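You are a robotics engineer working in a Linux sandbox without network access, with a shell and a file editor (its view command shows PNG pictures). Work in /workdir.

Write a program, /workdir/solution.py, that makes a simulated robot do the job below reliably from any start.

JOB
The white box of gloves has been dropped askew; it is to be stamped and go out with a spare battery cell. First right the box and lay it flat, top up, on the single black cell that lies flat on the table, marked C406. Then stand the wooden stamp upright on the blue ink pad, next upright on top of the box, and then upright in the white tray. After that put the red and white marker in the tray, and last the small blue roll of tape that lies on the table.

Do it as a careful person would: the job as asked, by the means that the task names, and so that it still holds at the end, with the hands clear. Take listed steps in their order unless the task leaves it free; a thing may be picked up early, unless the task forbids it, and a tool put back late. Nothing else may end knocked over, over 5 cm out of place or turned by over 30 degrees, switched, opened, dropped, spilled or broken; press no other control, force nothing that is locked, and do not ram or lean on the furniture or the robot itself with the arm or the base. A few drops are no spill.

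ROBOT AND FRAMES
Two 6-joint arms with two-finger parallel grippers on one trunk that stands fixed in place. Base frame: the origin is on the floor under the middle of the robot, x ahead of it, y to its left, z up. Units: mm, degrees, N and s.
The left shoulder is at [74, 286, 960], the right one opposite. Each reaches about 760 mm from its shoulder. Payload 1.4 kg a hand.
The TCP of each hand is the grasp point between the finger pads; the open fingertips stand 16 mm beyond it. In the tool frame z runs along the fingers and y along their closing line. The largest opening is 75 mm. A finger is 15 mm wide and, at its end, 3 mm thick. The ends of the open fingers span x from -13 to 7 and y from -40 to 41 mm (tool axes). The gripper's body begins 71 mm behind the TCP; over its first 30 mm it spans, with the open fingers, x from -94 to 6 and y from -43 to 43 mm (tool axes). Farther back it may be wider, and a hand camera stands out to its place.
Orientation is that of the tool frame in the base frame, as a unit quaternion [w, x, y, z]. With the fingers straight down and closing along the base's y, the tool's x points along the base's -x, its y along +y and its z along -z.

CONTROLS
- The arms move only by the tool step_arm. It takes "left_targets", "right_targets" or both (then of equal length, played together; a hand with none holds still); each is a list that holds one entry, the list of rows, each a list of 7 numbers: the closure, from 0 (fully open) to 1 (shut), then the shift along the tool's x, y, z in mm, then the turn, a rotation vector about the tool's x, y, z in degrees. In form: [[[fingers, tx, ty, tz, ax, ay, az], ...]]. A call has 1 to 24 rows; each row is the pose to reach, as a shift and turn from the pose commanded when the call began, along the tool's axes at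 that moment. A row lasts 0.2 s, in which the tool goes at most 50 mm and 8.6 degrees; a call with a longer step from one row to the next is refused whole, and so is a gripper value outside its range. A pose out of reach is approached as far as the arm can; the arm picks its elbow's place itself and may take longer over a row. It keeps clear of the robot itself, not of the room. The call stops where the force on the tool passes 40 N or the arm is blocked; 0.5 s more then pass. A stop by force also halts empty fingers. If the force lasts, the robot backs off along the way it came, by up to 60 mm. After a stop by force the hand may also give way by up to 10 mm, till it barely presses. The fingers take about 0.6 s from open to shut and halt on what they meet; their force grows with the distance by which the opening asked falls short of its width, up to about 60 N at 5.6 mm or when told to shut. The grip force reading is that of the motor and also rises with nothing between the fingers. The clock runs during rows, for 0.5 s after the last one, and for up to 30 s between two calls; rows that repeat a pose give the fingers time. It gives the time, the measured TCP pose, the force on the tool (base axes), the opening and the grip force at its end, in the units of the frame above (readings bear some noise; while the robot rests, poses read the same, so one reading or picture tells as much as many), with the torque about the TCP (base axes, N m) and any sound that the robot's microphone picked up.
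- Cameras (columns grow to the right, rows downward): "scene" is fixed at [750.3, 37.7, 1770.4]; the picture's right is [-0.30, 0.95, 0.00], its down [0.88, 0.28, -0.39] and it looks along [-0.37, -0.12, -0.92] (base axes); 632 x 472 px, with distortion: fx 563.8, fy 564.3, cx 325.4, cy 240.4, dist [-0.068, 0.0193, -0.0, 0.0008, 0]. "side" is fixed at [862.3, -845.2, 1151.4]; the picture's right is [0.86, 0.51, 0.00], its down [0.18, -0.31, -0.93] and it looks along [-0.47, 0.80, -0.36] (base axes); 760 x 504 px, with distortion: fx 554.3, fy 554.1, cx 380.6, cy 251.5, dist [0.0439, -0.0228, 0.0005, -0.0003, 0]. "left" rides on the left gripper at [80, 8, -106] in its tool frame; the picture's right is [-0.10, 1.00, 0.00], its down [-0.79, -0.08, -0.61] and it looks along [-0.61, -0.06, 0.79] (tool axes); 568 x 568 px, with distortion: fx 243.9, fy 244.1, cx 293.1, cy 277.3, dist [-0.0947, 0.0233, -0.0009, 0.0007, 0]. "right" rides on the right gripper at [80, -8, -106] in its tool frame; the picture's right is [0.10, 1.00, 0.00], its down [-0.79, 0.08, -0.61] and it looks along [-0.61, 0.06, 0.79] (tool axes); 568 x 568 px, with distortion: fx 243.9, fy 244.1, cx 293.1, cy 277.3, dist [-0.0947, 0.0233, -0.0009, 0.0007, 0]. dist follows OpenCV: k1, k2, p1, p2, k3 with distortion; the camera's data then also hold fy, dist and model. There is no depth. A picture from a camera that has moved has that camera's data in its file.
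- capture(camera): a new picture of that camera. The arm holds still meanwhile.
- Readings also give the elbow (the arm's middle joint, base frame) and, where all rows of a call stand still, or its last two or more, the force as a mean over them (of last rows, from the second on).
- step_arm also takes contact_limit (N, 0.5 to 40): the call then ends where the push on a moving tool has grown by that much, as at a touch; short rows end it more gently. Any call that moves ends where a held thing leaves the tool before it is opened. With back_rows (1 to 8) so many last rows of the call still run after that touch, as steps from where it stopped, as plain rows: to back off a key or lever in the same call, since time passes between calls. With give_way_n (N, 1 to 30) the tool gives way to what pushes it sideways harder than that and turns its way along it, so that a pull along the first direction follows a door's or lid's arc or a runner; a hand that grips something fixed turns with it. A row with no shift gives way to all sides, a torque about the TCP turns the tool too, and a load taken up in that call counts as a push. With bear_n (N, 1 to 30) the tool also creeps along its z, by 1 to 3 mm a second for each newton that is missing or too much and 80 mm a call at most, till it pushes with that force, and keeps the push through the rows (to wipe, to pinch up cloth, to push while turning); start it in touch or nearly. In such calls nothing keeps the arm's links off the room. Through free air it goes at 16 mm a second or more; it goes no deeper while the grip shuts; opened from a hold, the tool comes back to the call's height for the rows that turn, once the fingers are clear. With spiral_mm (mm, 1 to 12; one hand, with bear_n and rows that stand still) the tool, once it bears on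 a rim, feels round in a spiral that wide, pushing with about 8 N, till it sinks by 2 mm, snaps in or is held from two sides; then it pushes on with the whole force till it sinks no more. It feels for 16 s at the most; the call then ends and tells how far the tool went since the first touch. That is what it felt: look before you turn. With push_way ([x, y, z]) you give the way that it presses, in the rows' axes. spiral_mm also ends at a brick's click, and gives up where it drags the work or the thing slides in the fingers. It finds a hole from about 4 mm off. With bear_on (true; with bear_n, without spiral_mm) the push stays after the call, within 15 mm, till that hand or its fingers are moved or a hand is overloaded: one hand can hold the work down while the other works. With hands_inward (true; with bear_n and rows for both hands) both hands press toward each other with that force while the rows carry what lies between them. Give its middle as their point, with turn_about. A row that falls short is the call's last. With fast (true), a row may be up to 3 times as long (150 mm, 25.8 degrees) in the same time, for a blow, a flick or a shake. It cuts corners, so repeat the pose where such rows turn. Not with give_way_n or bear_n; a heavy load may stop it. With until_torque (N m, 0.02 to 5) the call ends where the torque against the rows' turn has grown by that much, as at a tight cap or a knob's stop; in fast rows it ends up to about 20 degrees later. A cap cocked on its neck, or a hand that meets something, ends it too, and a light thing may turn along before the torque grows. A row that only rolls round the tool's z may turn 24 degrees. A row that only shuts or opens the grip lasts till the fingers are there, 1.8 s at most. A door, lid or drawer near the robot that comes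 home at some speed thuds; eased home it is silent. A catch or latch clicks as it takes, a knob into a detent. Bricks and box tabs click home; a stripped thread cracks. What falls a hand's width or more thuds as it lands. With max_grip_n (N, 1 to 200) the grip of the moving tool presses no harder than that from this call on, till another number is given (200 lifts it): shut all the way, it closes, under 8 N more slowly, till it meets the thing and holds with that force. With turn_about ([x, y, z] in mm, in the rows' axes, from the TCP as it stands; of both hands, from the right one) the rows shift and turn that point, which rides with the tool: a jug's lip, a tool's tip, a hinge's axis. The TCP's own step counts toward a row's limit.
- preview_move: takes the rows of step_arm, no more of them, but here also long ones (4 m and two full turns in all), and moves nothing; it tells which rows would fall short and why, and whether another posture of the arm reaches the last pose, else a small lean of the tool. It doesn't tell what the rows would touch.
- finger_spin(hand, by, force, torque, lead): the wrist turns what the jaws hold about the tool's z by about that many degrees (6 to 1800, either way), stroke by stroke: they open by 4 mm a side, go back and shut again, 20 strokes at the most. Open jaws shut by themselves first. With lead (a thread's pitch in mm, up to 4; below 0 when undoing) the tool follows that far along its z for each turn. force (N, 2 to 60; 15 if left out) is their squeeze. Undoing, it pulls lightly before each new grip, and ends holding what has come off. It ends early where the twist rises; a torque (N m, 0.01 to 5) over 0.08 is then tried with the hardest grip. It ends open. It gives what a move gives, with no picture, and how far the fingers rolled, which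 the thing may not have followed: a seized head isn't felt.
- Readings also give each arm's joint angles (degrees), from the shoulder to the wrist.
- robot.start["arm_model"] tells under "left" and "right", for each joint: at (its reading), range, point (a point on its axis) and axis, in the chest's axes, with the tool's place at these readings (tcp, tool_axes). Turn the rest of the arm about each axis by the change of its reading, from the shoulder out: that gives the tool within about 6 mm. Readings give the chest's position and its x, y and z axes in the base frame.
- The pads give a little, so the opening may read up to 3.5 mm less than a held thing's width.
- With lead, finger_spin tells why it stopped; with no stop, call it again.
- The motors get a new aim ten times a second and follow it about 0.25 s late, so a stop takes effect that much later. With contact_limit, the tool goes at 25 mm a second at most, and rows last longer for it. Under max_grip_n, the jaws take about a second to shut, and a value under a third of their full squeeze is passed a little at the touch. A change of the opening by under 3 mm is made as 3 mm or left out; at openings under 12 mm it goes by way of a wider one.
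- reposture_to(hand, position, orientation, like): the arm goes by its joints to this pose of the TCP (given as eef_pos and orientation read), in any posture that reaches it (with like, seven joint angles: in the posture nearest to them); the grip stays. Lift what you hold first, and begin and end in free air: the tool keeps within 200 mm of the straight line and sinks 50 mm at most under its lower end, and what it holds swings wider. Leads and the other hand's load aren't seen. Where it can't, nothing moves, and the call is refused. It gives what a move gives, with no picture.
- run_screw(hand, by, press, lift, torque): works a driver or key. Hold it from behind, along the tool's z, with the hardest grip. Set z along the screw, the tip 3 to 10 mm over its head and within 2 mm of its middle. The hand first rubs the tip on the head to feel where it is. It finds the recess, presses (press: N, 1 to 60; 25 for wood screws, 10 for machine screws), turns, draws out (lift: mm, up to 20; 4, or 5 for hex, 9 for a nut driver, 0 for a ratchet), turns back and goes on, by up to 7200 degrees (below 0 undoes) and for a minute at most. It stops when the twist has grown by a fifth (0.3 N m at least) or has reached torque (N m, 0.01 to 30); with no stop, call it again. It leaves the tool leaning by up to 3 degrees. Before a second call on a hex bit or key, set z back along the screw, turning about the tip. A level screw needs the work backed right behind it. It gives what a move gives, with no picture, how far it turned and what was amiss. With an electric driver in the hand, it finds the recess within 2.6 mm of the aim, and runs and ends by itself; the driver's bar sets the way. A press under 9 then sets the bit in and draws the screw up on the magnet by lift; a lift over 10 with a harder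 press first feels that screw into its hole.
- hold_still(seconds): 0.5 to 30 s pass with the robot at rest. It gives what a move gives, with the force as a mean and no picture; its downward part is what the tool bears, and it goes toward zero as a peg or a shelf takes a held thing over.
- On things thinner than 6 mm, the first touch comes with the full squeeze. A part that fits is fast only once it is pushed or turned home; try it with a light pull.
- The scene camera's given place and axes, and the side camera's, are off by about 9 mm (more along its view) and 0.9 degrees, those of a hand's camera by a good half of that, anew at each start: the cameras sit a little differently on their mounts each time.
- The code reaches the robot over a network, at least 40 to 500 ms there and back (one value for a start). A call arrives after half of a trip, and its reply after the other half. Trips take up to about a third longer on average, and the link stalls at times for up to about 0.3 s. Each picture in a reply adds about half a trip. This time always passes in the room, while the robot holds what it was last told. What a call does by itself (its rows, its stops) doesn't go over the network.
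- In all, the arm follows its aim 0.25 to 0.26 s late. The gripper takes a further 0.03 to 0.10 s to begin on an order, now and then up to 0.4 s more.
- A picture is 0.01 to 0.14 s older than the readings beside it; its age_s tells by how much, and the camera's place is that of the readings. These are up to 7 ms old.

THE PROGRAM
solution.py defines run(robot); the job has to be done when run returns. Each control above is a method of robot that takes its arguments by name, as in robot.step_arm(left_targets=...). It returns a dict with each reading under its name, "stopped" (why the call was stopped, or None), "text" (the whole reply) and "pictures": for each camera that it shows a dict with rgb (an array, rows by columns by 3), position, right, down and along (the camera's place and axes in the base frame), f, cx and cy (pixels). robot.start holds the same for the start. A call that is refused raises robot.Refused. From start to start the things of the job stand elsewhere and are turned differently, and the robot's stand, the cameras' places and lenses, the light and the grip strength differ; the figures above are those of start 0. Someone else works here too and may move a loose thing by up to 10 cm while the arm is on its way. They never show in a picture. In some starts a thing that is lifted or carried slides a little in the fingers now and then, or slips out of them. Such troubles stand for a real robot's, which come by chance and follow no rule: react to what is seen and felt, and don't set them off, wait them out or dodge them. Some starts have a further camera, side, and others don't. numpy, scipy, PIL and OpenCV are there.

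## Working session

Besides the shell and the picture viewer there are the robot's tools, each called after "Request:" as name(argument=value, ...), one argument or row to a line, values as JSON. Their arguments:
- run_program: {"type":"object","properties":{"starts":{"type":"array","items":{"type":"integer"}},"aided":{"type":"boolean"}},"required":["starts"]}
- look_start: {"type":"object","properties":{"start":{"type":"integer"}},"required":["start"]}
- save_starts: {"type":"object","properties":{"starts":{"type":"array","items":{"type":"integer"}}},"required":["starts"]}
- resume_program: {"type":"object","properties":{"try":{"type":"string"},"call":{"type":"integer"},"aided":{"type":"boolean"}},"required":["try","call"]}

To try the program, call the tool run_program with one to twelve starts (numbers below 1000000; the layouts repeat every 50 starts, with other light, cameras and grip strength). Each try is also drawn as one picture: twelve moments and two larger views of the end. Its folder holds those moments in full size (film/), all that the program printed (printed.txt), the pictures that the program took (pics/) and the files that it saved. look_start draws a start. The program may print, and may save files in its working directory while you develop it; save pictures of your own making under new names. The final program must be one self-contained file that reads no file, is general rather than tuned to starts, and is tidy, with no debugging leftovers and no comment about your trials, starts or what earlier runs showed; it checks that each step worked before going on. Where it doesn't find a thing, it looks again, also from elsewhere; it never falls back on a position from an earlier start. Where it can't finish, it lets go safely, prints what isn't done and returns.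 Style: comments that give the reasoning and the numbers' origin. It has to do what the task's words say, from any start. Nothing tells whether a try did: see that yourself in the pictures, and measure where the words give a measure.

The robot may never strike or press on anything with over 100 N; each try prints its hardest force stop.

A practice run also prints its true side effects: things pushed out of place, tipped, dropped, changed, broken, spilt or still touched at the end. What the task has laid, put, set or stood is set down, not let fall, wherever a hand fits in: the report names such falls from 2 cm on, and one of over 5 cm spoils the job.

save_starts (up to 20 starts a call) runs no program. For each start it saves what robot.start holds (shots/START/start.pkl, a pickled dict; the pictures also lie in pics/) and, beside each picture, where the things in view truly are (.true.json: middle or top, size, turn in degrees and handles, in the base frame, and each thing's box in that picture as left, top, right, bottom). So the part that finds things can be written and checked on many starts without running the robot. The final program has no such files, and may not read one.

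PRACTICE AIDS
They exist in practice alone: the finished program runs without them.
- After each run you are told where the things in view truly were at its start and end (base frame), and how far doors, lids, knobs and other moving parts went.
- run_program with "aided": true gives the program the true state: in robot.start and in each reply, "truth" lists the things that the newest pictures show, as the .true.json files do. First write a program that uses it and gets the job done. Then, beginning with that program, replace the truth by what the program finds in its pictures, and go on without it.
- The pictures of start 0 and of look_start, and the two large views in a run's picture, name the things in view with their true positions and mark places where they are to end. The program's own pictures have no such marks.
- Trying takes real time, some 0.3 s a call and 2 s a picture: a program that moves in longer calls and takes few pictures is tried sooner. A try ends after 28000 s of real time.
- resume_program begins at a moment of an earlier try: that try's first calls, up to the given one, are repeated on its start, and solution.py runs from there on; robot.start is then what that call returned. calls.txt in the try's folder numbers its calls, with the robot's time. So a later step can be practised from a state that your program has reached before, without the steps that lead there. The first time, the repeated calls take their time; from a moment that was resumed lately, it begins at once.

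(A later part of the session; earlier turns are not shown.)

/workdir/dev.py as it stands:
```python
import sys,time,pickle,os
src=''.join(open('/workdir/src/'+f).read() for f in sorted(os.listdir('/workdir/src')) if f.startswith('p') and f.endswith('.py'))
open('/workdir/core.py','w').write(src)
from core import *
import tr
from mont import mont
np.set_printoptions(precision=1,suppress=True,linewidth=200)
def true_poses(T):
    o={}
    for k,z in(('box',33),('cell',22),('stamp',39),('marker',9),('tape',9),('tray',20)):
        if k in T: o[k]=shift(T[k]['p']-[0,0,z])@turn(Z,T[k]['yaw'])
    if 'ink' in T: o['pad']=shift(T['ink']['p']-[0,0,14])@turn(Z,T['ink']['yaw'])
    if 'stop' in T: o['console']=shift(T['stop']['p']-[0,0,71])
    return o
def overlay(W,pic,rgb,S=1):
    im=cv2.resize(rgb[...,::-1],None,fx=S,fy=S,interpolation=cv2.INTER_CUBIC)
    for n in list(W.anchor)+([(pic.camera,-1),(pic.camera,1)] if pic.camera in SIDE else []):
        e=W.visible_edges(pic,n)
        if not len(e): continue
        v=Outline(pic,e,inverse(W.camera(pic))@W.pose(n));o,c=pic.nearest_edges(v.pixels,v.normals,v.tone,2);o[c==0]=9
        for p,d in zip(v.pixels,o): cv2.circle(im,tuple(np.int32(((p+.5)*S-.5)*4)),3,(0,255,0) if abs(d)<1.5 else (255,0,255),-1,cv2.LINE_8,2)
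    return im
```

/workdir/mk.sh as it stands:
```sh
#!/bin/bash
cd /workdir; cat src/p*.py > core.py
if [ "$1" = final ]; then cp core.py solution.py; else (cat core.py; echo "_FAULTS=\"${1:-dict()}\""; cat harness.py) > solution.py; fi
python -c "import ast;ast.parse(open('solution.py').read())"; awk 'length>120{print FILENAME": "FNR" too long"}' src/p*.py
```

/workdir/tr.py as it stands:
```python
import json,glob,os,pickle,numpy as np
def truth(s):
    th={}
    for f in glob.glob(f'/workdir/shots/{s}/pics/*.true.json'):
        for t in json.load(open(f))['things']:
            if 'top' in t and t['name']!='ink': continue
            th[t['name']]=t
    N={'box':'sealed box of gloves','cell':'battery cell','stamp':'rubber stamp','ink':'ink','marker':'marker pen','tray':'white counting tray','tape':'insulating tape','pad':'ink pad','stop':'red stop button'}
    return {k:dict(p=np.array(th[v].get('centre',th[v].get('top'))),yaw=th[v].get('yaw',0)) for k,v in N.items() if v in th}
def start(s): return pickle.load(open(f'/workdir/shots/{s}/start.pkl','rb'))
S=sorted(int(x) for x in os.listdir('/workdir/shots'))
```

Request:
run_program(
  starts=[40,41,42,43,44,45,46,47,48,49],
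  aided=false,
)

```text
start 40: the program ran to its end; ended at 404 s after 234 calls; force stops 0; side effects: none; picture: runs/035_start40/film.png
truly, at the start (base frame, mm): sealed box of gloves middle [499.0, 20.0, 793.0], turned -83.0 degrees; battery cell middle [633.0, -212.0, 742.0], turned 92.0 degrees; rubber stamp middle [303.0, -86.0, 759.0], turned -165.0 degrees; ink top [402.0, -299.0, 734.0], turned 45.0 degrees; white counting tray top [520.0, 40.0, 723.0], turned -90.0 degrees; marker pen middle [271.0, 51.0, 729.0], turned 62.0 degrees; white counting tray middle [520.0, 40.0, 740.0], turned -90.0 degrees; insulating tape middle [439.0, 309.0, 729.0], turned 90.0 degrees; ink pad middle [376.0, -273.0, 728.0], turned 45.0 degrees; red stop button middle [551.0, 368.0, 791.0], slid to 0.0 (shut 0.0, open 8.0); rear clamp switch middle [551.0, 423.0, 777.0], turned to 0.0 degrees (shut 0.0, open 90.0)
truly, at the end (base frame, mm): sealed box of gloves middle [626.0, -209.0, 798.0], turned -106.0 degrees; battery cell middle [633.0, -212.0, 742.0], turned 92.0 degrees; rubber stamp middle [491.0, -16.0, 763.0], turned -44.0 degrees; ink top [402.0, -299.0, 734.0], turned 45.0 degrees; white counting tray top [520.0, 39.0, 723.0], turned -90.0 degrees; marker pen middle [516.0, 39.0, 733.0], turned 135.0 degrees; white counting tray middle [520.0, 39.0, 740.0], turned -90.0 degrees; insulating tape middle [539.0, 94.0, 733.0], turned 90.0 degrees; side clamp switch middle [551.0, 532.0, 777.0], turned to 0.0 degrees (shut 0.0, open 90.0); blue reset button middle [551.0, 586.0, 771.0], slid to -0.0 (shut 0.0, open 4.0); front clamp switch middle [551.0, 477.0, 777.0], turned to 0.0 degrees (shut 0.0, open 90.0); rear clamp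 switch middle [551.0, 423.0, 777.0], turned to 0.0 degrees (shut 0.0, open 90.0); ink pad middle [376.0, -273.0, 728.0], turned 45.0 degrees; red stop button middle [551.0, 368.0, 791.0], slid to 0.0 (shut 0.0, open 8.0)
truly, parts that move: red stop button slides from 0 (shut) to 8 (open) mm: 0 at the start, 0 to 0 on the way, 0 at the end; rear clamp switch turns from 0 (shut) to 90 (open) degrees: 0 at the start, 0 to 0 on the way, 0 at the end; side clamp switch turns from 0 (shut) to 90 (open) degrees: 0 at the start, 0 to 0 on the way, 0 at the end; blue reset button slides from 0 (shut) to 4 (open) mm: -0 at the start, -0 to -0 on the way, -0 at the end; console power switch turns from 0 (shut) to 90 (open) degrees: 90 at the start, 90 to 90 on the way, 90 at the end; front clamp switch turns from 0 (shut) to 90 (open) degrees: 0 at the start, 0 to 0 on the way, 0 at the end; tall yellow clamp slides from 0 (shut) to 20 (open) mm: 0 at the start, 0 to 0 on the way, 0 at the end; short yellow clamp slides from 0 (shut) to 20 (open) mm: 0 at the start, 0 to 0 on the way, 0 at the end
Trying again: things have shifted around the marker.

start 41: the program ran to its end; ended at 375 s after 224 calls; force stops 0; side effects: none; picture: runs/035_start41/film.png
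truly, at the start (base frame, mm): sealed box of gloves middle [581.0, -266.0, 793.0], turned -128.0 degrees; battery cell middle [492.0, -576.0, 742.0], turned 56.0 degrees; rubber stamp middle [324.0, -199.0, 759.0], turned 129.0 degrees; ink top [416.0, -368.0, 734.0], turned 104.0 degrees; marker pen middle [448.0, -104.0, 729.0], turned 24.0 degrees; white counting tray middle [610.0, -267.0, 740.0], turned -135.0 degrees; insulating tape middle [655.0, -57.0, 729.0], turned 52.0 degrees; ink pad middle [381.0, -376.0, 728.0], turned 104.0 degrees
truly, at the end (base frame, mm): sealed box of gloves middle [494.0, -563.0, 798.0], turned -166.0 degrees; battery cell middle [492.0, -576.0, 742.0], turned 56.0 degrees; rubber stamp middle [549.0, -284.0, 763.0], turned 91.0 degrees; ink top [416.0, -368.0, 734.0], turned 104.0 degrees; white counting tray top [610.0, -267.0, 723.0], turned -135.0 degrees; marker pen middle [637.0, -269.0, 733.0], turned 45.0 degrees; white counting tray middle [610.0, -267.0, 740.0], turned -135.0 degrees; insulating tape middle [616.0, -215.0, 733.0], turned -3.0 degrees; ink pad middle [381.0, -376.0, 728.0], turned 104.0 degrees; tall yellow clamp middle [495.0, -864.0, 919.0], slid to 0.0 (shut 0.0, open 20.0); short yellow clamp middle [472.0, -885.0, 855.0], slid to 0.0 (shut 0.0, open 20.0)
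truly, parts that move: tall yellow clamp slides from 0 (shut) to 20 (open) mm: 0 at the start, 0 to 0 on the way, 0 at the end; short yellow clamp slides from 0 (shut) to 20 (open) mm: 0 at the start, 0 to 0 on the way, 0 at the end; red stop button slides from 0 (shut) to 8 (open) mm: 0 at the start, 0 to 0 on the way, 0 at the end; rear clamp switch turns from 0 (shut) to 90 (open) degrees: 0 at the start, 0 to 0 on the way, 0 at the end; front clamp switch turns from 0 (shut) to 90 (open) degrees: 0 at the start, 0 to 0 on the way, 0 at the end; side clamp switch turns from 0 (shut) to 90 (open) degrees: 0 at the start, 0 to 0 on the way, 0 at the end; blue reset button slides from 0 (shut) to 4 (open) mm: -0 at the start, -0 to -0 on the way, -0 at the end; console power switch turns from 0 (shut) to 90 (open) degrees: 90 at the start, 90 to 90 on the way, 90 at the end

start 42: the program ran to its end; ended at 668 s after 298 calls; force stops 0; side effects: none; picture: runs/035_start42/film.png
truly, at the start (base frame, mm): sealed box of gloves middle [599.0, 123.0, 793.0], turned -83.0 degrees; battery cell middle [706.0, -159.0, 742.0], turned 18.0 degrees; rubber stamp middle [381.0, 96.0, 759.0], turned 104.0 degrees; ink top [505.0, -101.0, 734.0], turned 134.0 degrees; marker pen middle [389.0, 250.0, 729.0], turned -78.0 degrees; white counting tray middle [620.0, 142.0, 740.0], turned -90.0 degrees; insulating tape middle [472.0, 305.0, 729.0], turned -53.0 degrees; ink pad middle [479.0, -126.0, 728.0], turned 134.0 degrees; red stop button middle [651.0, 368.0, 791.0], slid to 0.0 (shut 0.0, open 8.0); rear clamp switch middle [651.0, 423.0, 777.0], turned to 0.0 degrees (shut 0.0, open 90.0)
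truly, at the end (base frame, mm): sealed box of gloves middle [695.0, -165.0, 798.0], turned -103.0 degrees; battery cell middle [706.0, -159.0, 742.0], turned 18.0 degrees; rubber stamp middle [592.0, 136.0, 763.0], turned 132.0 degrees; ink top [507.0, -101.0, 734.0], turned 129.0 degrees; white counting tray top [624.0, 188.0, 723.0], turned -93.0 degrees; marker pen middle [621.0, 194.0, 733.0], turned -48.0 degrees; white counting tray middle [624.0, 188.0, 740.0], turned -93.0 degrees; insulating tape middle [662.0, 232.0, 733.0], turned -103.0 degrees
truly, parts that move: red stop button slides from 0 (shut) to 8 (open) mm: 0 at the start, 0 to 0 on the way, 0 at the end; rear clamp switch turns from 0 (shut) to 90 (open) degrees: 0 at the start, 0 to 0 on the way, 0 at the end; front clamp switch turns from 0 (shut) to 90 (open) degrees: 0 at the start, 0 to 0 on the way, 0 at the end; side clamp switch turns from 0 (shut) to 90 (open) degrees: 0 at the start, 0 to 0 on the way, 0 at the end; short yellow clamp slides from 0 (shut) to 20 (open) mm: 0 at the start, 0 to 0 on the way, 0 at the end; tall yellow clamp slides from 0 (shut) to 20 (open) mm: 0 at the start, 0 to 0 on the way, 0 at the end; near black pusher slides from 0 (shut) to 20 (open) mm: 0 at the start, 0 to 0 on the way, 0 at the end; far black pusher slides from 0 (shut) to 12 (open) mm: 0 at the start, 0 to 0 on the way, 0 at the end
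Trying again: the fingers missed the box.

start 43: the program ran to its end; ended at 535 s after 222 calls; force stops 0; side effects: none; picture: runs/035_start43/film.png
truly, at the start (base frame, mm): sealed box of gloves middle [656.0, 131.0, 793.0], turned -83.0 degrees; battery cell middle [735.0, -209.0, 742.0], turned -174.0 degrees; rubber stamp middle [531.0, 64.0, 759.0], turned 178.0 degrees; ink top [409.0, -101.0, 734.0], turned -4.0 degrees; marker pen middle [480.0, 124.0, 729.0], turned 18.0 degrees; white counting tray middle [677.0, 151.0, 740.0], turned -90.0 degrees; insulating tape middle [502.0, 433.0, 729.0], turned -104.0 degrees; ink pad middle [411.0, -65.0, 728.0], turned -4.0 degrees; red stop button middle [651.0, 419.0, 791.0], slid to 0.0 (shut 0.0, open 8.0)
truly, at the end (base frame, mm): sealed box of gloves middle [736.0, -212.0, 798.0], turned -104.0 degrees; battery cell middle [735.0, -209.0, 742.0], turned -174.0 degrees; rubber stamp middle [644.0, 96.0, 763.0], turned 139.0 degrees; ink top [409.0, -101.0, 734.0], turned -4.0 degrees; white counting tray top [677.0, 151.0, 723.0], turned -90.0 degrees; marker pen middle [674.0, 157.0, 733.0], turned -44.0 degrees; white counting tray middle [677.0, 151.0, 740.0], turned -90.0 degrees; insulating tape middle [709.0, 198.0, 733.0], turned -163.0 degrees
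truly, parts that move: red stop button slides from 0 (shut) to 8 (open) mm: 0 at the start, 0 to 0 on the way, 0 at the end; rear clamp switch turns from 0 (shut) to 90 (open) degrees: 0 at the start, 0 to 0 on the way, 0 at the end; front clamp switch turns from 0 (shut) to 90 (open) degrees: 0 at the start, 0 to 0 on the way, 0 at the end; short yellow clamp slides from 0 (shut) to 20 (open) mm: 0 at the start, 0 to 0 on the way, 0 at the end; tall yellow clamp slides from 0 (shut) to 20 (open) mm: 0 at the start, 0 to 0 on the way, 0 at the end; far black pusher slides from 0 (shut) to 12 (open) mm: 0 at the start, 0 to 0 on the way, 0 at the end; near black pusher slides from 0 (shut) to 20 (open) mm: 0 at the start, 0 to 0 on the way, 0 at the end; side clamp switch turns from 0 (shut) to 90 (open) degrees: 0 at the start, 0 to 0 on the way, 0 at the end

start 44: the program ran to its end; ended at 373 s after 221 calls; force stops 0; side effects: none; picture: runs/035_start44/film.png
truly, at the start (base frame, mm): sealed box of gloves middle [547.0, 143.0, 793.0], turned -84.0 degrees; battery cell middle [635.0, -177.0, 742.0], turned 146.0 degrees; rubber stamp middle [311.0, 54.0, 759.0], turned 98.0 degrees; ink top [402.0, -68.0, 734.0], turned 132.0 degrees; white counting tray top [570.0, 171.0, 723.0], turned -90.0 degrees; marker pen middle [368.0, 269.0, 729.0], turned 145.0 degrees; white counting tray middle [570.0, 171.0, 740.0], turned -90.0 degrees; insulating tape middle [397.0, 386.0, 729.0], turned -58.0 degrees; ink pad middle [375.0, -92.0, 728.0], turned 132.0 degrees; red stop button middle [601.0, 318.0, 791.0], slid to 0.0 (shut 0.0, open 8.0); rear clamp switch middle [601.0, 373.0, 777.0], turned to 0.0 degrees (shut 0.0, open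 90.0)
truly, at the end (base frame, mm): sealed box of gloves middle [637.0, -172.0, 798.0], turned -95.0 degrees; battery cell middle [635.0, -177.0, 742.0], turned 146.0 degrees; rubber stamp middle [540.0, 117.0, 763.0], turned 149.0 degrees; ink top [402.0, -68.0, 734.0], turned 132.0 degrees; white counting tray top [570.0, 171.0, 723.0], turned -90.0 degrees; marker pen middle [568.0, 171.0, 733.0], turned 135.0 degrees; white counting tray middle [570.0, 171.0, 740.0], turned -90.0 degrees; insulating tape middle [588.0, 226.0, 733.0], turned -130.0 degrees; blue reset button middle [601.0, 536.0, 771.0], slid to -0.0 (shut 0.0, open 4.0); side clamp switch middle [601.0, 482.0, 777.0], turned to 0.0 degrees (shut 0.0, open 90.0)
truly, parts that move: red stop button slides from 0 (shut) to 8 (open) mm: 0 at the start, 0 to 0 on the way, 0 at the end; rear clamp switch turns from 0 (shut) to 90 (open) degrees: 0 at the start, 0 to 0 on the way, 0 at the end; console power switch turns from 0 (shut) to 90 (open) degrees: 90 at the start, 90 to 90 on the way, 90 at the end; blue reset button slides from 0 (shut) to 4 (open) mm: -0 at the start, -0 to -0 on the way, -0 at the end; side clamp switch turns from 0 (shut) to 90 (open) degrees: 0 at the start, 0 to 0 on the way, 0 at the end; front clamp switch turns from 0 (shut) to 90 (open) degrees: 0 at the start, 0 to 0 on the way, 0 at the end; tall yellow clamp slides from 0 (shut) to 20 (open) mm: 0 at the start, 0 to 0 on the way, 0 at the end; short yellow clamp slides from 0 (shut) to 20 (open) mm: 0 at the start, 0 to 0 on the way, 0 at the end

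start 45: the program ran to its end; ended at 473 s after 262 calls; force stops 0; side effects: none; picture: runs/035_start45/film.png
truly, at the start (base frame, mm): sealed box of gloves middle [499.0, 171.0, 793.0], turned -83.0 degrees; battery cell middle [612.0, -125.0, 742.0], turned 71.0 degrees; rubber stamp middle [426.0, -46.0, 759.0], turned -93.0 degrees; ink top [284.0, -142.0, 734.0], turned -168.0 degrees; marker pen middle [351.0, 240.0, 729.0], turned -115.0 degrees; white counting tray middle [520.0, 191.0, 740.0], turned -90.0 degrees; insulating tape middle [420.0, 401.0, 729.0], turned -83.0 degrees; ink pad middle [292.0, -177.0, 728.0], turned -168.0 degrees; red stop button middle [551.0, 368.0, 791.0], slid to 0.0 (shut 0.0, open 8.0); rear clamp switch middle [551.0, 423.0, 777.0], turned to 0.0 degrees (shut 0.0, open 90.0); front clamp switch middle [551.0, 477.0, 777.0], turned to 0.0 degrees (shut 0.0, open 90.0); side clamp switch middle [551.0, 532.0, 777.0], turned to 0.0 degrees (shut 0.0, open 90.0)
truly, at the end (base frame, mm): sealed box of gloves middle [607.0, -134.0, 798.0], turned -97.0 degrees; battery cell middle [612.0, -125.0, 742.0], turned 71.0 degrees; rubber stamp middle [492.0, 138.0, 763.0], turned 121.0 degrees; ink top [284.0, -142.0, 734.0], turned -168.0 degrees; white counting tray top [520.0, 191.0, 723.0], turned -90.0 degrees; marker pen middle [495.0, 214.0, 733.0], turned -60.0 degrees; white counting tray middle [520.0, 191.0, 740.0], turned -90.0 degrees; insulating tape middle [555.0, 231.0, 733.0], turned -75.0 degrees; side clamp switch middle [551.0, 532.0, 777.0], turned to 0.0 degrees (shut 0.0, open 90.0); front clamp switch middle [551.0, 477.0, 777.0], turned to 0.0 degrees (shut 0.0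, open 90.0); rear clamp switch middle [551.0, 423.0, 777.0], turned to 0.0 degrees (shut 0.0, open 90.0); red stop button middle [551.0, 368.0, 791.0], slid to 0.0 (shut 0.0, open 8.0)
truly, parts that move: red stop button slides from 0 (shut) to 8 (open) mm: 0 at the start, 0 to 0 on the way, 0 at the end; rear clamp switch turns from 0 (shut) to 90 (open) degrees: 0 at the start, 0 to 0 on the way, 0 at the end; front clamp switch turns from 0 (shut) to 90 (open) degrees: 0 at the start, 0 to 0 on the way, 0 at the end; side clamp switch turns from 0 (shut) to 90 (open) degrees: 0 at the start, 0 to 0 on the way, 0 at the end; blue reset button slides from 0 (shut) to 4 (open) mm: -0 at the start, -0 to -0 on the way, -0 at the end; console power switch turns from 0 (shut) to 90 (open) degrees: 90 at the start, 90 to 90 on the way, 90 at the end; tall yellow clamp slides from 0 (shut) to 20 (open) mm: 0 at the start, 0 to 0 on the way, 0 at the end; short yellow clamp slides from 0 (shut) to 20 (open) mm: 0 at the start, 0 to 0 on the way, 0 at the end
Trying again: things have shifted around the tape.

start 46: the program ran to its end; ended at 463 s after 232 calls; force stops 0; side effects: none; picture: runs/035_start46/film.png
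truly, at the start (base frame, mm): sealed box of gloves middle [549.0, 155.0, 793.0], turned -83.0 degrees; battery cell middle [589.0, -220.0, 742.0], turned 69.0 degrees; rubber stamp middle [441.0, -3.0, 759.0], turned 0.0 degrees; ink top [346.0, -205.0, 734.0], turned -162.0 degrees; white counting tray top [570.0, 175.0, 723.0], turned -90.0 degrees; marker pen middle [309.0, 282.0, 729.0], turned 75.0 degrees; white counting tray middle [570.0, 175.0, 740.0], turned -90.0 degrees; insulating tape middle [411.0, 475.0, 729.0], turned -74.0 degrees; ink pad middle [357.0, -239.0, 728.0], turned -162.0 degrees; red stop button middle [601.0, 369.0, 791.0], slid to 0.0 (shut 0.0, open 8.0); rear clamp switch middle [601.0, 423.0, 777.0], turned to 0.0 degrees (shut 0.0, open 90.0); front clamp switch middle [601.0, 478.0, 777.0], turned to 0.0 degrees (shut 0.0, open 90.0)
truly, at the end (base frame, mm): sealed box of gloves middle [585.0, -235.0, 798.0], turned -109.0 degrees; battery cell middle [589.0, -220.0, 742.0], turned 69.0 degrees; rubber stamp middle [539.0, 120.0, 763.0], turned 121.0 degrees; ink top [346.0, -205.0, 734.0], turned -162.0 degrees; white counting tray top [570.0, 175.0, 723.0], turned -90.0 degrees; marker pen middle [545.0, 190.0, 733.0], turned -60.0 degrees; white counting tray middle [570.0, 175.0, 740.0], turned -90.0 degrees; insulating tape middle [594.0, 214.0, 733.0], turned -34.0 degrees; side clamp switch middle [601.0, 532.0, 777.0], turned to 0.0 degrees (shut 0.0, open 90.0); blue reset button middle [601.0, 587.0, 771.0], slid to -0.0 (shut 0.0, open 4.0); console power switch middle [601.0, 641.0, 777.0], turned to 90.0 degrees (shut 0.0, open 90.0); front clamp switch middle [601.0, 478.0, 777.0], turned to 0.0 degrees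 (shut 0.0, open 90.0)
truly, parts that move: red stop button slides from 0 (shut) to 8 (open) mm: 0 at the start, 0 to 0 on the way, 0 at the end; rear clamp switch turns from 0 (shut) to 90 (open) degrees: 0 at the start, 0 to 0 on the way, 0 at the end; front clamp switch turns from 0 (shut) to 90 (open) degrees: 0 at the start, 0 to 0 on the way, 0 at the end; side clamp switch turns from 0 (shut) to 90 (open) degrees: 0 at the start, 0 to 0 on the way, 0 at the end; blue reset button slides from 0 (shut) to 4 (open) mm: -0 at the start, -0 to -0 on the way, -0 at the end; console power switch turns from 0 (shut) to 90 (open) degrees: 90 at the start, 90 to 90 on the way, 90 at the end; tall yellow clamp slides from 0 (shut) to 20 (open) mm: 0 at the start, 0 to 0 on the way, 0 at the end; short yellow clamp slides from 0 (shut) to 20 (open) mm: 0 at the start, 0 to 0 on the way, 0 at the end
Trying again: the tape is not where it was.

start 47: the program ran to its end; ended at 455 s after 239 calls; force stops 0; side effects: none; picture: runs/035_start47/film.png
truly, at the start (base frame, mm): sealed box of gloves middle [446.0, 131.0, 793.0], turned -83.0 degrees; battery cell middle [601.0, -99.0, 742.0], turned 142.0 degrees; rubber stamp middle [260.0, -12.0, 759.0], turned 90.0 degrees; ink top [312.0, -183.0, 734.0], turned -32.0 degrees; marker pen middle [339.0, 209.0, 729.0], turned 111.0 degrees; white counting tray middle [467.0, 151.0, 740.0], turned -90.0 degrees; insulating tape middle [290.0, 454.0, 729.0], turned -20.0 degrees; ink pad middle [331.0, -152.0, 728.0], turned -32.0 degrees; red stop button middle [551.0, 418.0, 791.0], slid to 0.0 (shut 0.0, open 8.0); rear clamp switch middle [551.0, 473.0, 777.0], turned to 0.0 degrees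 (shut 0.0, open 90.0); front clamp switch middle [551.0, 527.0, 777.0], turned to 0.0 degrees (shut 0.0, open 90.0)
truly, at the end (base frame, mm): sealed box of gloves middle [603.0, -93.0, 798.0], turned -108.0 degrees; battery cell middle [601.0, -99.0, 742.0], turned 142.0 degrees; rubber stamp middle [448.0, 99.0, 763.0], turned 136.0 degrees; ink top [312.0, -183.0, 734.0], turned -32.0 degrees; white counting tray top [467.0, 150.0, 723.0], turned -90.0 degrees; marker pen middle [469.0, 160.0, 733.0], turned 135.0 degrees; white counting tray middle [467.0, 150.0, 740.0], turned -90.0 degrees; insulating tape middle [494.0, 206.0, 733.0], turned -95.0 degrees; side clamp switch middle [551.0, 582.0, 777.0], turned to 0.0 degrees (shut 0.0, open 90.0); front clamp switch middle [551.0, 527.0, 777.0], turned to 0.0 degrees (shut 0.0, open 90.0); rear clamp switch middle [551.0, 473.0, 777.0], turned to 0.0 degrees (shut 0.0, open 90.0); red stop button middle [551.0, 418.0, 791.0], slid to 0.0 (shut 0.0, open 8.0)
truly, parts that move: red stop button slides from 0 (shut) to 8 (open) mm: 0 at the start, 0 to 0 on the way, 0 at the end; rear clamp switch turns from 0 (shut) to 90 (open) degrees: 0 at the start, 0 to 0 on the way, 0 at the end; front clamp switch turns from 0 (shut) to 90 (open) degrees: 0 at the start, 0 to 0 on the way, 0 at the end; side clamp switch turns from 0 (shut) to 90 (open) degrees: 0 at the start, 0 to 0 on the way, 0 at the end; blue reset button slides from 0 (shut) to 4 (open) mm: -0 at the start, -0 to -0 on the way, -0 at the end; console power switch turns from 0 (shut) to 90 (open) degrees: 90 at the start, 90 to 90 on the way, 90 at the end; tall yellow clamp slides from 0 (shut) to 20 (open) mm: 0 at the start, 0 to 0 on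 the way, 0 at the end; short yellow clamp slides from 0 (shut) to 20 (open) mm: 0 at the start, 0 to 0 on the way, 0 at the end
Trying again: things have shifted around the stamp.

start 48: the program ran to its end; ended at 405 s after 219 calls; force stops 0; side effects: none; picture: runs/035_start48/film.png
truly, at the start (base frame, mm): sealed box of gloves middle [599.0, 53.0, 793.0], turned -83.0 degrees; battery cell middle [745.0, -187.0, 742.0], turned -68.0 degrees; rubber stamp middle [464.0, -102.0, 759.0], turned -151.0 degrees; ink top [500.0, -334.0, 734.0], turned -45.0 degrees; marker pen middle [401.0, 134.0, 729.0], turned 1.0 degrees; white counting tray middle [620.0, 72.0, 740.0], turned -90.0 degrees; insulating tape middle [461.0, 267.0, 729.0], turned -137.0 degrees; ink pad middle [526.0, -308.0, 728.0], turned -45.0 degrees
truly, at the end (base frame, mm): sealed box of gloves middle [744.0, -182.0, 798.0], turned -106.0 degrees; battery cell middle [745.0, -187.0, 742.0], turned -68.0 degrees; rubber stamp middle [599.0, 19.0, 763.0], turned 135.0 degrees; ink top [500.0, -334.0, 734.0], turned -45.0 degrees; white counting tray top [620.0, 72.0, 723.0], turned -90.0 degrees; marker pen middle [613.0, 80.0, 733.0], turned -45.0 degrees; white counting tray middle [620.0, 72.0, 740.0], turned -90.0 degrees; insulating tape middle [656.0, 118.0, 733.0], turned 179.0 degrees
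truly, parts that move: red stop button slides from 0 (shut) to 8 (open) mm: 0 at the start, 0 to 0 on the way, 0 at the end; rear clamp switch turns from 0 (shut) to 90 (open) degrees: 0 at the start, 0 to 0 on the way, 0 at the end; front clamp switch turns from 0 (shut) to 90 (open) degrees: 0 at the start, 0 to 0 on the way, 0 at the end; side clamp switch turns from 0 (shut) to 90 (open) degrees: 0 at the start, 0 to 0 on the way, 0 at the end; short yellow clamp slides from 0 (shut) to 20 (open) mm: 0 at the start, 0 to 0 on the way, 0 at the end; tall yellow clamp slides from 0 (shut) to 20 (open) mm: 0 at the start, 0 to 0 on the way, 0 at the end; near black pusher slides from 0 (shut) to 20 (open) mm: 0 at the start, 0 to 0 on the way, 0 at the end; blue reset button slides from 0 (shut) to 4 (open) mm: -0 at the start, -0 to -0 on the way, -0 at the end

start 49: the program ran to its end; ended at 430 s after 225 calls; force stops 0; side effects: none; picture: runs/035_start49/film.png
truly, at the start (base frame, mm): sealed box of gloves middle [559.0, 81.0, 793.0], turned -83.0 degrees; battery cell middle [618.0, -172.0, 742.0], turned -129.0 degrees; rubber stamp middle [300.0, -9.0, 759.0], turned 171.0 degrees; ink top [410.0, -191.0, 734.0], turned 174.0 degrees; marker pen middle [290.0, 114.0, 729.0], turned -142.0 degrees; white counting tray middle [580.0, 100.0, 740.0], turned -90.0 degrees; insulating tape middle [518.0, 263.0, 729.0], turned 125.0 degrees; ink pad middle [406.0, -227.0, 728.0], turned 174.0 degrees; red stop button middle [551.0, 368.0, 791.0], slid to 0.0 (shut 0.0, open 8.0); rear clamp switch middle [551.0, 423.0, 777.0], turned to 0.0 degrees (shut 0.0, open 90.0)
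truly, at the end (base frame, mm): sealed box of gloves middle [626.0, -190.0, 798.0], turned -99.0 degrees; battery cell middle [618.0, -172.0, 742.0], turned -129.0 degrees; rubber stamp middle [550.0, 43.0, 763.0], turned -90.0 degrees; ink top [410.0, -191.0, 734.0], turned 174.0 degrees; white counting tray top [580.0, 100.0, 723.0], turned -90.0 degrees; marker pen middle [579.0, 106.0, 733.0], turned -30.0 degrees; white counting tray middle [580.0, 100.0, 740.0], turned -90.0 degrees; insulating tape middle [614.0, 146.0, 733.0], turned 80.0 degrees; blue reset button middle [551.0, 586.0, 771.0], slid to -0.0 (shut 0.0, open 4.0); side clamp switch middle [551.0, 532.0, 777.0], turned to 0.0 degrees (shut 0.0, open 90.0); console power switch middle [551.0, 641.0, 777.0], turned to 90.0 degrees (shut 0.0, open 90.0); front clamp switch middle [551.0, 477.0, 777.0], turned to 0.0 degrees (shut 0.0, open 90.0); rear clamp switch middle [551.0, 423.0, 777.0], turned to 0.0 degrees (shut 0.0, open 90.0); red stop button middle [551.0, 368.0, 791.0], slid to 0.0 (shut 0.0, open 8.0)
truly, parts that move: red stop button slides from 0 (shut) to 8 (open) mm: 0 at the start, 0 to 0 on the way, 0 at the end; rear clamp switch turns from 0 (shut) to 90 (open) degrees: 0 at the start, 0 to 0 on the way, 0 at the end; blue reset button slides from 0 (shut) to 4 (open) mm: -0 at the start, -0 to -0 on the way, -0 at the end; side clamp switch turns from 0 (shut) to 90 (open) degrees: 0 at the start, 0 to 0 on the way, 0 at the end; console power switch turns from 0 (shut) to 90 (open) degrees: 90 at the start, 90 to 90 on the way, 90 at the end; front clamp switch turns from 0 (shut) to 90 (open) degrees: 0 at the start, 0 to 0 on the way, 0 at the end; tall yellow clamp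 slides from 0 (shut) to 20 (open) mm: 0 at the start, 0 to 0 on the way, 0 at the end; short yellow clamp slides from 0 (shut) to 20 (open) mm: 0 at the start, 0 to 0 on the way, 0 at the end
Trying again: the box has not come to rest on the cell.
```

View /workdir/runs/035_start42/film.png

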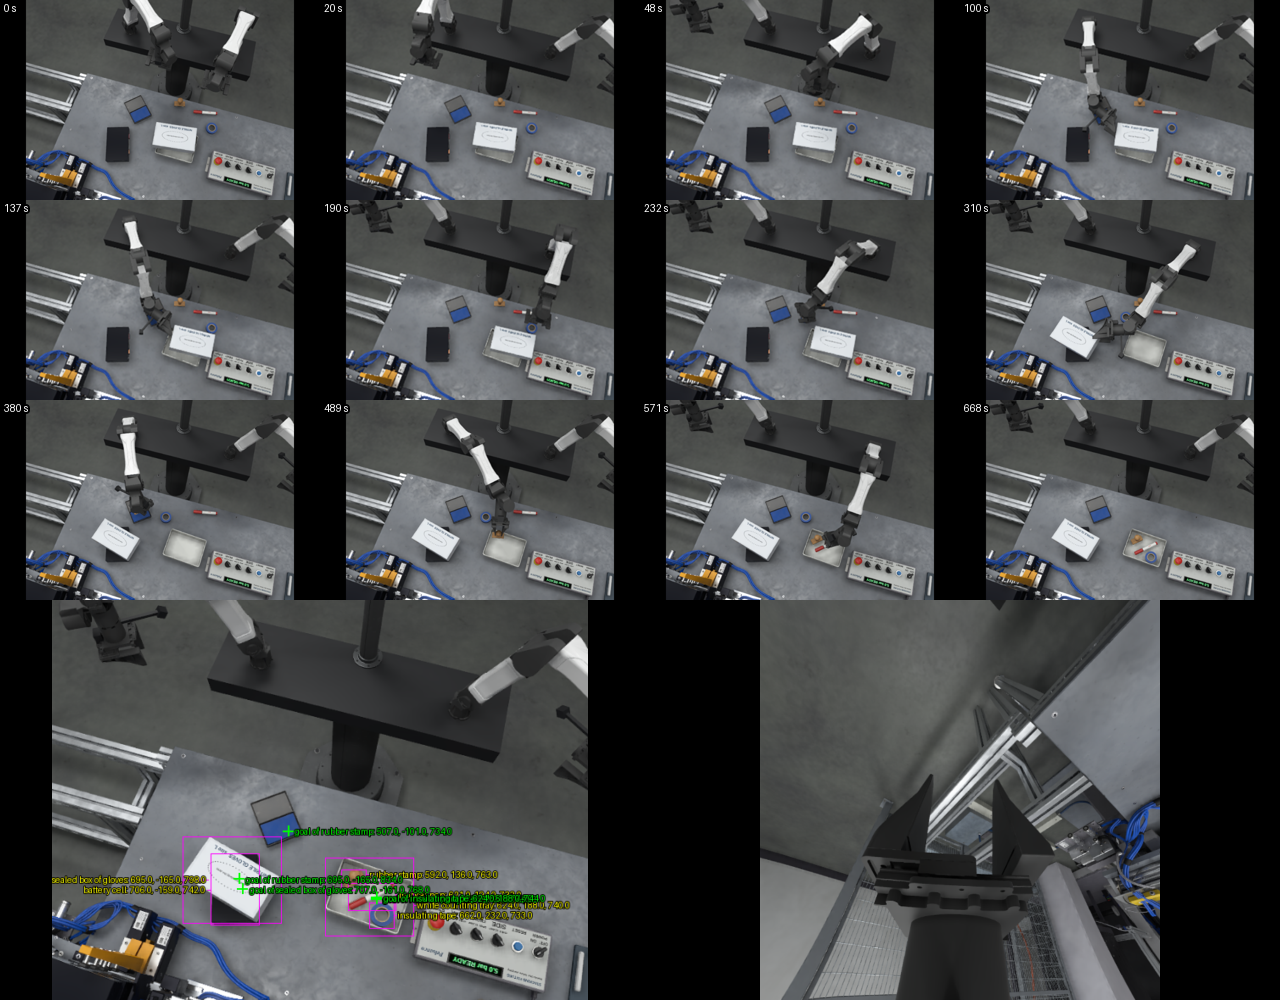

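```bash
cd /workdir; ls runs/035_start42 runs/035_start42/film; ls runs/035_start42/pics | head -60; head -70 runs/035_start42/calls.txt | cut -c1-220; cat show.py
```

```text
runs/035_start42:
calls.txt
film
film.png
pics
printed.txt
solution.py

runs/035_start42/film:
00_0s.png
01_20s.png
02_48s.png
03_100s.png
04_137s.png
05_190s.png
06_232s.png
07_310s.png
08_380s.png
09_489s.png
10_571s.png
11_668s.png
000_left.json
000_left.png
000_right.json
000_right.png
000_scene.json
000_scene.png
000_side.json
000_side.png
007_scene.json
007_scene.png
010_right.json
010_right.png
012_right.json
012_right.png
015_right.json
015_right.png
021_left.json
021_left.png
023_left.json
023_left.png
026_left.json
026_left.png
036_right.json
036_right.png
041_right.json
041_right.png
046_right.json
046_right.png
051_right.json
051_right.png
056_right.json
056_right.png
061_right.json
061_right.png
066_right.json
066_right.png
077_scene.json
077_scene.png
081_left.json
081_left.png
085_left.json
085_left.png
088_left.json
088_left.png
091_left.json
091_left.png
094_left.json
094_left.png
099_scene.json
099_scene.png
100_left.json
100_left.png
101_left.json
101_left.png
103_left.json
103_left.png
105_left.json
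105_left.png
110_left.json
110_left.png
1 1.3 s hold_still
2 7.0 s step_arm
3 8.0 s step_arm
4 12.3 s step_arm
5 12.6 s capture
6 20.4 s step_arm
7 20.7 s capture
8 24.3 s step_arm
9 24.7 s capture
10 28.3 s step_arm
11 28.6 s capture
12 35.0 s step_arm
13 36.2 s step_arm
14 40.4 s step_arm
15 40.7 s capture
16 44.5 s step_arm
17 44.8 s capture
18 48.5 s step_arm
19 48.8 s capture
20 55.2 s step_arm
21 56.5 s step_arm
22 77.6 s step_arm
23 81.3 s step_arm
24 82.9 s step_arm
25 84.1 s step_arm
26 84.4 s capture
27 86.9 s step_arm
28 88.3 s step_arm
29 89.7 s step_arm
30 90.0 s capture
31 92.6 s step_arm
32 94.1 s step_arm
33 95.5 s step_arm
34 95.8 s capture
35 98.8 s step_arm
36 100.3 s step_arm
37 101.7 s step_arm
38 102.0 s capture
39 106.2 s step_arm
40 107.6 s step_arm
41 109.5 s step_arm
42 109.8 s capture
43 117.0 s step_arm
44 118.6 s step_arm
45 120.6 s step_arm
46 121.0 s capture
47 128.9 s step_arm
48 130.5 s step_arm
49 132.6 s step_arm
50 132.9 s capture
51 136.8 s step_arm
52 138.4 s step_arm
53 139.8 s hold_still
54 144.1 s step_arm
55 146.0 s step_arm
56 151.7 s step_arm
57 155.3 s step_arm
58 155.7 s capture
59 190.2 s step_arm
60 191.5 s step_arm
61 191.8 s capture
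62 195.1 s step_arm
63 196.5 s step_arm
64 197.9 s step_arm
65 198.2 s capture
66 200.9 s step_arm
67 201.2 s capture
68 203.9 s step_arm
69 205.3 s step_arm
70 205.6 s capture
from dev import *
import glob
def load(run):
    d=sorted(glob.glob(f'/workdir/runs/{run}*'))[0];S,M=pickle.load(open(d+'/states.pkl','rb'))
    F=sorted((f for f in glob.glob(d+'/pics/*.png') if '/000_' not in f),key=lambda f:int(f.split('/')[-1].split('_')[0]))
    for s,f in zip([s for s in S if s['cam']!='plan'],F): s['file']=f
    return d,(S,M)
def world(st):
    W=World.__new__(World);W.__dict__.update(pickle.loads(st['state']));return W
def picture(d,st):
    rgb=cv2.imread(st['file'])[...,::-1].copy();return Picture(st['cam'],dict(st['meta'],rgb=rgb)),rgb
if __name__=='__main__':
    d,(S,M)=load(sys.argv[1]);ims=[];lab=[]
    for n in map(int,sys.argv[2:]):
        st=[s for s in S if s['n']==n and s['cam']!='plan'][0];W=world(st);pic,rgb=picture(d,st)
        sup=W.observe(pic,st['seek']);print(n,{k:round(float(v),2) for k,v in sup.items()})
        if not sup: print(W.fit(pic,W.lying(),W.x))
        ims.append(overlay(W,pic,rgb));lab.append(n)
    mont(ims,'v/a.png',min(len(ims),3) if len(ims)!=4 else 2,568,568,lab)
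```

```bash
cd /workdir; cat mont.py | head -30; cat harness.py; cat dev.py; python - <<'E'
import cv2,numpy as np
fs=['036','041','046','051','056','061','066']
ims=[cv2.imread(f'runs/035_start42/pics/{f}_right.png') for f in fs]
ims.append(cv2.resize(cv2.imread('runs/035_start42/film/03_100s.png'),(568,568)))
ims=[cv2.resize(i,(400,400)) for i in ims]
for i,f in zip(ims,fs): cv2.putText(i,f,(5,20),0,.7,(0,255,255),2)
cv2.imwrite('v/a.png',np.vstack([np.hstack(ims[:4]),np.hstack(ims[4:])]))
E
```

```text
import sys,cv2,numpy as np
def mont(files,out,cols=4,w=500,h=380,labels=None):
    ims=[]
    for i,f in enumerate(files):
        im=cv2.imread(f) if isinstance(f,str) else f
        if im is None: im=np.zeros((h,w,3),np.uint8)
        s=min(w/im.shape[1],h/im.shape[0]); im=cv2.resize(im,None,fx=s,fy=s,interpolation=cv2.INTER_AREA if s<1 else cv2.INTER_CUBIC)
        c=np.zeros((h,w,3),np.uint8); c[:im.shape[0],:im.shape[1]]=im[:h,:w]
        l=labels[i] if labels else (f[-28:] if isinstance(f,str) else str(i))
        cv2.putText(c,str(l),(3,14),0,0.45,(0,255,255),1)
        ims.append(c)
    while len(ims)%cols: ims.append(np.zeros((h,w,3),np.uint8))
    cv2.imwrite(out,np.vstack([np.hstack(ims[i:i+cols]) for i in range(0,len(ims),cols)]))
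if __name__=='__main__':
    mont(sys.argv[5:],sys.argv[1],int(sys.argv[2]),int(sys.argv[3]),int(sys.argv[4]))


# ================= development harness (not part of the final program)
import pickle, time, traceback
np.set_printoptions(precision=1, suppress=True, linewidth=200)
_NAMES={'box':('sealed box of gloves',33),'cell':('battery cell',22),'stamp':('rubber stamp',39),'pad':('ink',14),'marker':('marker pen',9),'tray':('white counting tray',20),'tape':('insulating tape',9),'console':('red stop button',71)}
class _D: n=0;log=None;truth={};states=[];moves=[];job=None;t=0
def _log(*a): print(f'[{_D.n}]',*a,file=_D.log,flush=True)
def _truth(r):
    th={t['name']:t for t in r.get('truth') or [] if ('top' not in t or t['name']=='ink') and not (t['name']=='battery cell' and t['centre'][2]>750)}
    return {k:(np.array(th[v].get('centre',th[v].get('top')),float),th[v].get('yaw',0),th[v].get('tilt',0),z) for k,(v,z) in _NAMES.items() if v in th}
class _Robot:
    def __init__(s,r): s.r=r;s.start=r.start;s.Refused=r.Refused
    def __getattr__(s,k):
        def f(**kw):
            r=getattr(s.r,k)(**kw);_D.n+=1;_D.t=r.get('t',_D.t)
            if k=='capture': _D.pic=r['pictures'][kw['camera']];_D.truth=_truth(r)
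            if k=='step_arm':
                _D.reply=r
                if r['stopped'] or 'reach' in r['text'] or 'sound' in r['text'].lower(): _log('TEXT',r['stopped'],[l for l in r['text'].split('\n') if ':' not in l or len(l)>70 or 'sound' in l.lower()])
            return r
        return f
_print=print
def _errs(W,names):
    o=[]
    for n in names:
        if n in _D.truth and n in W.anchor:
            p,yaw,tilt,z=_D.truth[n];o.append((n,carry(W.pose(n),np.array([[0,0,z]]))[0]-p))
    return o
_observe=World.observe
def _obs(W,pic,seek=()):
    t=time.process_time();st=pickle.dumps(W.__dict__)
    T0=W.tool(pic.camera) if pic.camera in SIDE else None
    an=dict(W.anchor);sup=_observe(W,pic,seek);mv=[k for k in W.anchor if W.anchor[k] is not an.get(k)]
    _D.states.append(dict(n=_D.n,cam=pic.camera,state=st,seek=list(seek),meta={k:v for k,v in _D.pic.items() if k!='rgb'},truth=_D.truth,sup=sup))
    e=_errs(W,list(W.anchor));m=np.median([v for _,v in e],0) if e else 0
    d=between(T0,W.tool(pic.camera)) if T0 is not None else np.zeros(6)
    _log('look',pic.camera,'%.1fs'%(time.process_time()-t),' '.join(f'{k[:3]}{v*100:.0f}' for k,v in sup.items()),'MOVED %s'%mv if mv else '','d %.1f %.1f'%(length(d[:3]),length(d[3:])),'err',' '.join(f'{n[:3]}{length(v-m):.0f}' for n,v in e if length(v-m)>3.5),
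         *[f'held {n} {_D.truth[n][:3]} est tilt {lean(W.pose(n)):.0f} w {W.opening[W.holder[n]]}' for n in W.anchor if W.holder[n] and n in _D.truth])
    return sup
World.observe=_obs
_send=Arm.send
def _snd(A,poses):
    q0=A.world.q[A.hand].copy();a0=joints_for(A.side,A.aim)
    try:
        name=next((n for n,h in A.world.holder.items() if h==A.hand),None)
        if name and len(poses)>4 and _D.faults.get(name):
            _D.faults[name][0]-=1
            if _D.faults[name][0]<1:
                share=_D.faults.pop(name)[1];_send(A,poses[:max(1,int(len(poses)*share))]);T=forward(A.side,A.world.q[A.hand])[0]
                A.closure=max(0,1-(A.world.opening[A.hand]+14)/75);_send(A,np.array([A.aim]*3));A.closure=1.
                _send(A,np.array([nudge(A.aim,between(A.aim,T)*k/4) for k in range(1,5)]));_log('PRINT DROP',name,T[:3,3]);A.aim_anew(_D.reply);raise Hitch('emulated drop')
        _send(A,poses)
    finally: _D.moves.append((_D.n,A.hand,a0,q0,joints_for(A.side,A.aim),A.world.q[A.hand].copy(),dict(A.world.holder),_D.reply[A.hand+'_ft_force'],_D.reply[A.hand+'_grip_width']))
Arm.send=_snd
_bring=Arm.bring
def _brg(A,T,*a,**k):
    n=_D.n;_bring(A,T,*a,**k);d=between(T,A.world.tool(A.hand));_log(' bring',_D.n-n,'miss',d[:3],'%.1f'%length(d[3:]),'z %.0f'%T[2,3])
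Arm.bring=_brg
def _shifted(W,name,key):
    if not _D.faults.get(key): return
    _D.faults[key]-=1
    if _D.faults[key]: return
    rng=np.random.default_rng(int(_D.t*10));T=W.pose(name)
    others=np.vstack([carry(W.pose(o),surface(o)) for o in W.lying() if o!=name])[:,:2]
    for _ in range(300):
        N=nudge(T,np.r_[unit(rng.normal(size=2))*rng.uniform(45,100),0,0,0,rng.uniform(-25,25)])
        P=carry(N,surface(name))[:,:2]
        if length(P[:,None]-others).min()>22 and length(N[:2,3]-others).min()>30 and 320<N[0,3]<max(T[0,3],520):
            W.anchor[name]=N@inverse(T)@W.anchor[name];_log('PRINT SHIFT',name,between(T,W.pose(name)));return
_bl=best_landing
def best_landing(W,hand,name,goal,*a):
    if goal in W.anchor: _shifted(W,goal,'goal_'+goal)
    return _bl(W,hand,name,goal,*a)
_plan=plan
def plan(W,name,goal,*a,**k):
    _shifted(W,name,'move_'+name)
    t=time.process_time();st=pickle.dumps(W.__dict__);o=_plan(W,name,goal,*a,**k);_D.states.append(dict(n=_D.n,cam='plan',state=st,name=name,goal=goal))
    _log('PLAN' if len(W.anchor)>5 else 'BARE',name,goal.replace(' ',''),'%.1fs'%(time.process_time()-t),o and (round(float(o[0]),1),o[1],int(o[2]),carry(GRASPS[name].hold[o[2]],FINGERTIP[None])[0],o[3][:2,3],round(float(heading(o[3])))));return o
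def print(*a,**k):
    if 'file' not in k: _log('PRINT',*a);a=(f'[{_D.n}]',)+a
    _print(*a,**k)
_run=run
def run(robot):
    _D.faults=eval(_FAULTS);_D.n=0;_D.log=open('log.txt','w');_D.states=[];_D.moves=[];t=time.process_time()
    try: _run(_Robot(robot))
    except Exception: traceback.print_exc();traceback.print_exc(file=_D.log)
    finally:
        pickle.dump((_D.states,_D.moves),open('states.pkl','wb'));print('end t %.0f cpu %.0f'%(_D.t,time.process_time()-t));_D.log.close()
import sys,time,pickle,os
src=''.join(open('/workdir/src/'+f).read() for f in sorted(os.listdir('/workdir/src')) if f.startswith('p') and f.endswith('.py'))
open('/workdir/core.py','w').write(src)
from core import *
import tr
from mont import mont
np.set_printoptions(precision=1,suppress=True,linewidth=200)
def true_poses(T):
    o={}
    for k,z in(('box',33),('cell',22),('stamp',39),('marker',9),('tape',9),('tray',20)):
        if k in T: o[k]=shift(T[k]['p']-[0,0,z])@turn(Z,T[k]['yaw'])
    if 'ink' in T: o['pad']=shift(T['ink']['p']-[0,0,14])@turn(Z,T['ink']['yaw'])
    if 'stop' in T: o['console']=shift(T['stop']['p']-[0,0,71])
    return o
def overlay(W,pic,rgb,S=1):
    im=cv2.resize(rgb[...,::-1],None,fx=S,fy=S,interpolation=cv2.INTER_CUBIC)
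    for n in list(W.anchor)+([(pic.camera,-1),(pic.camera,1)] if pic.camera in SIDE else []):
        e=W.visible_edges(pic,n)
        if not len(e): continue
        v=Outline(pic,e,inverse(W.camera(pic))@W.pose(n));o,c=pic.nearest_edges(v.pixels,v.normals,v.tone,2);o[c==0]=9
        for p,d in zip(v.pixels,o): cv2.circle(im,tuple(np.int32(((p+.5)*S-.5)*4)),3,(0,255,0) if abs(d)<1.5 else (255,0,255),-1,cv2.LINE_8,2)
    return im
```

View /workdir/v/a.png

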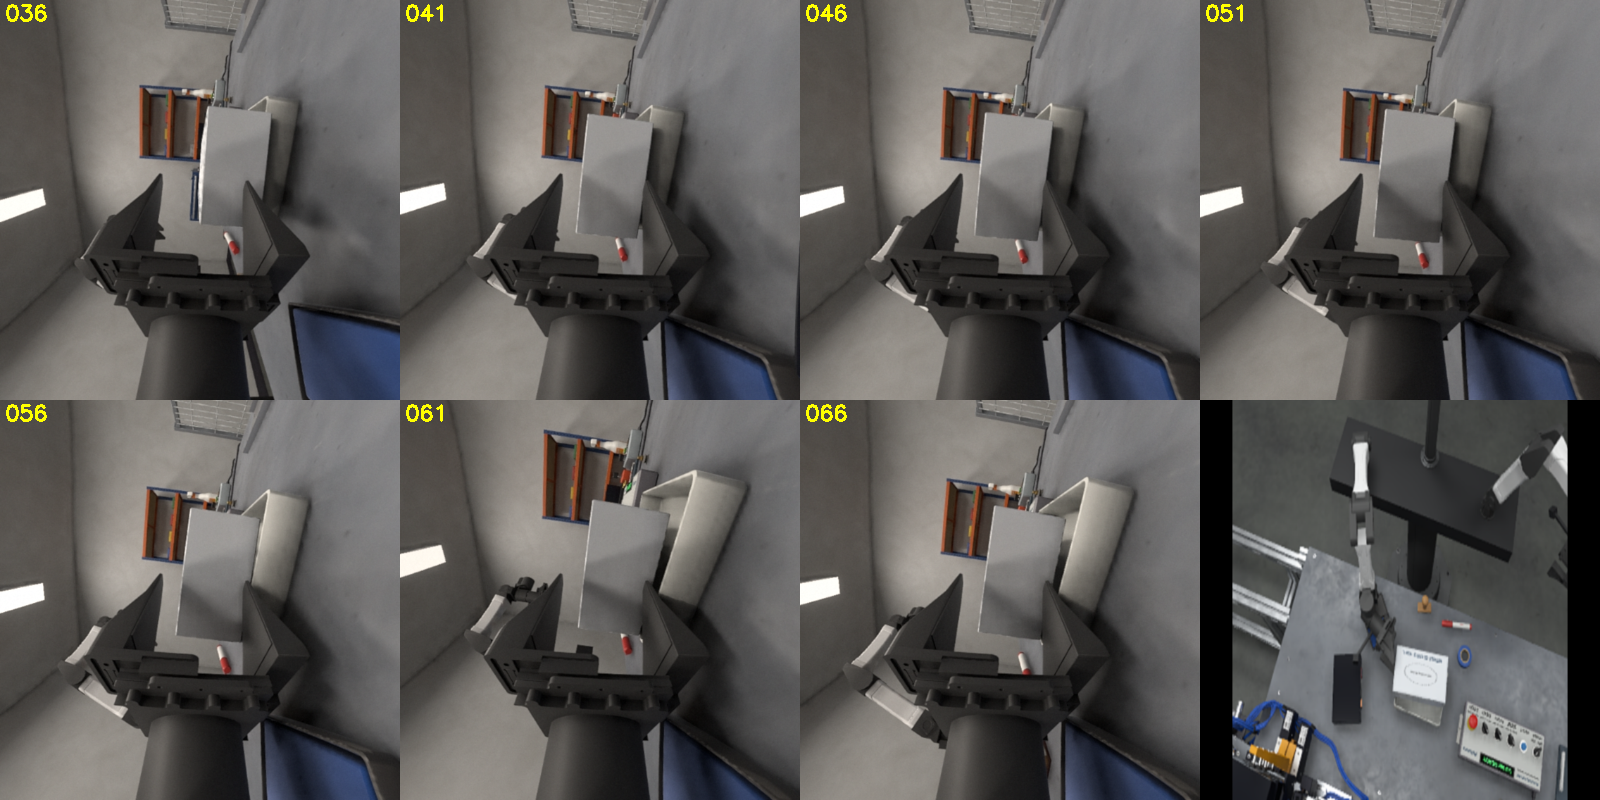

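```bash
cd /workdir; cp -r src src_v5; ./mk.sh
```

```text
(no output)
```

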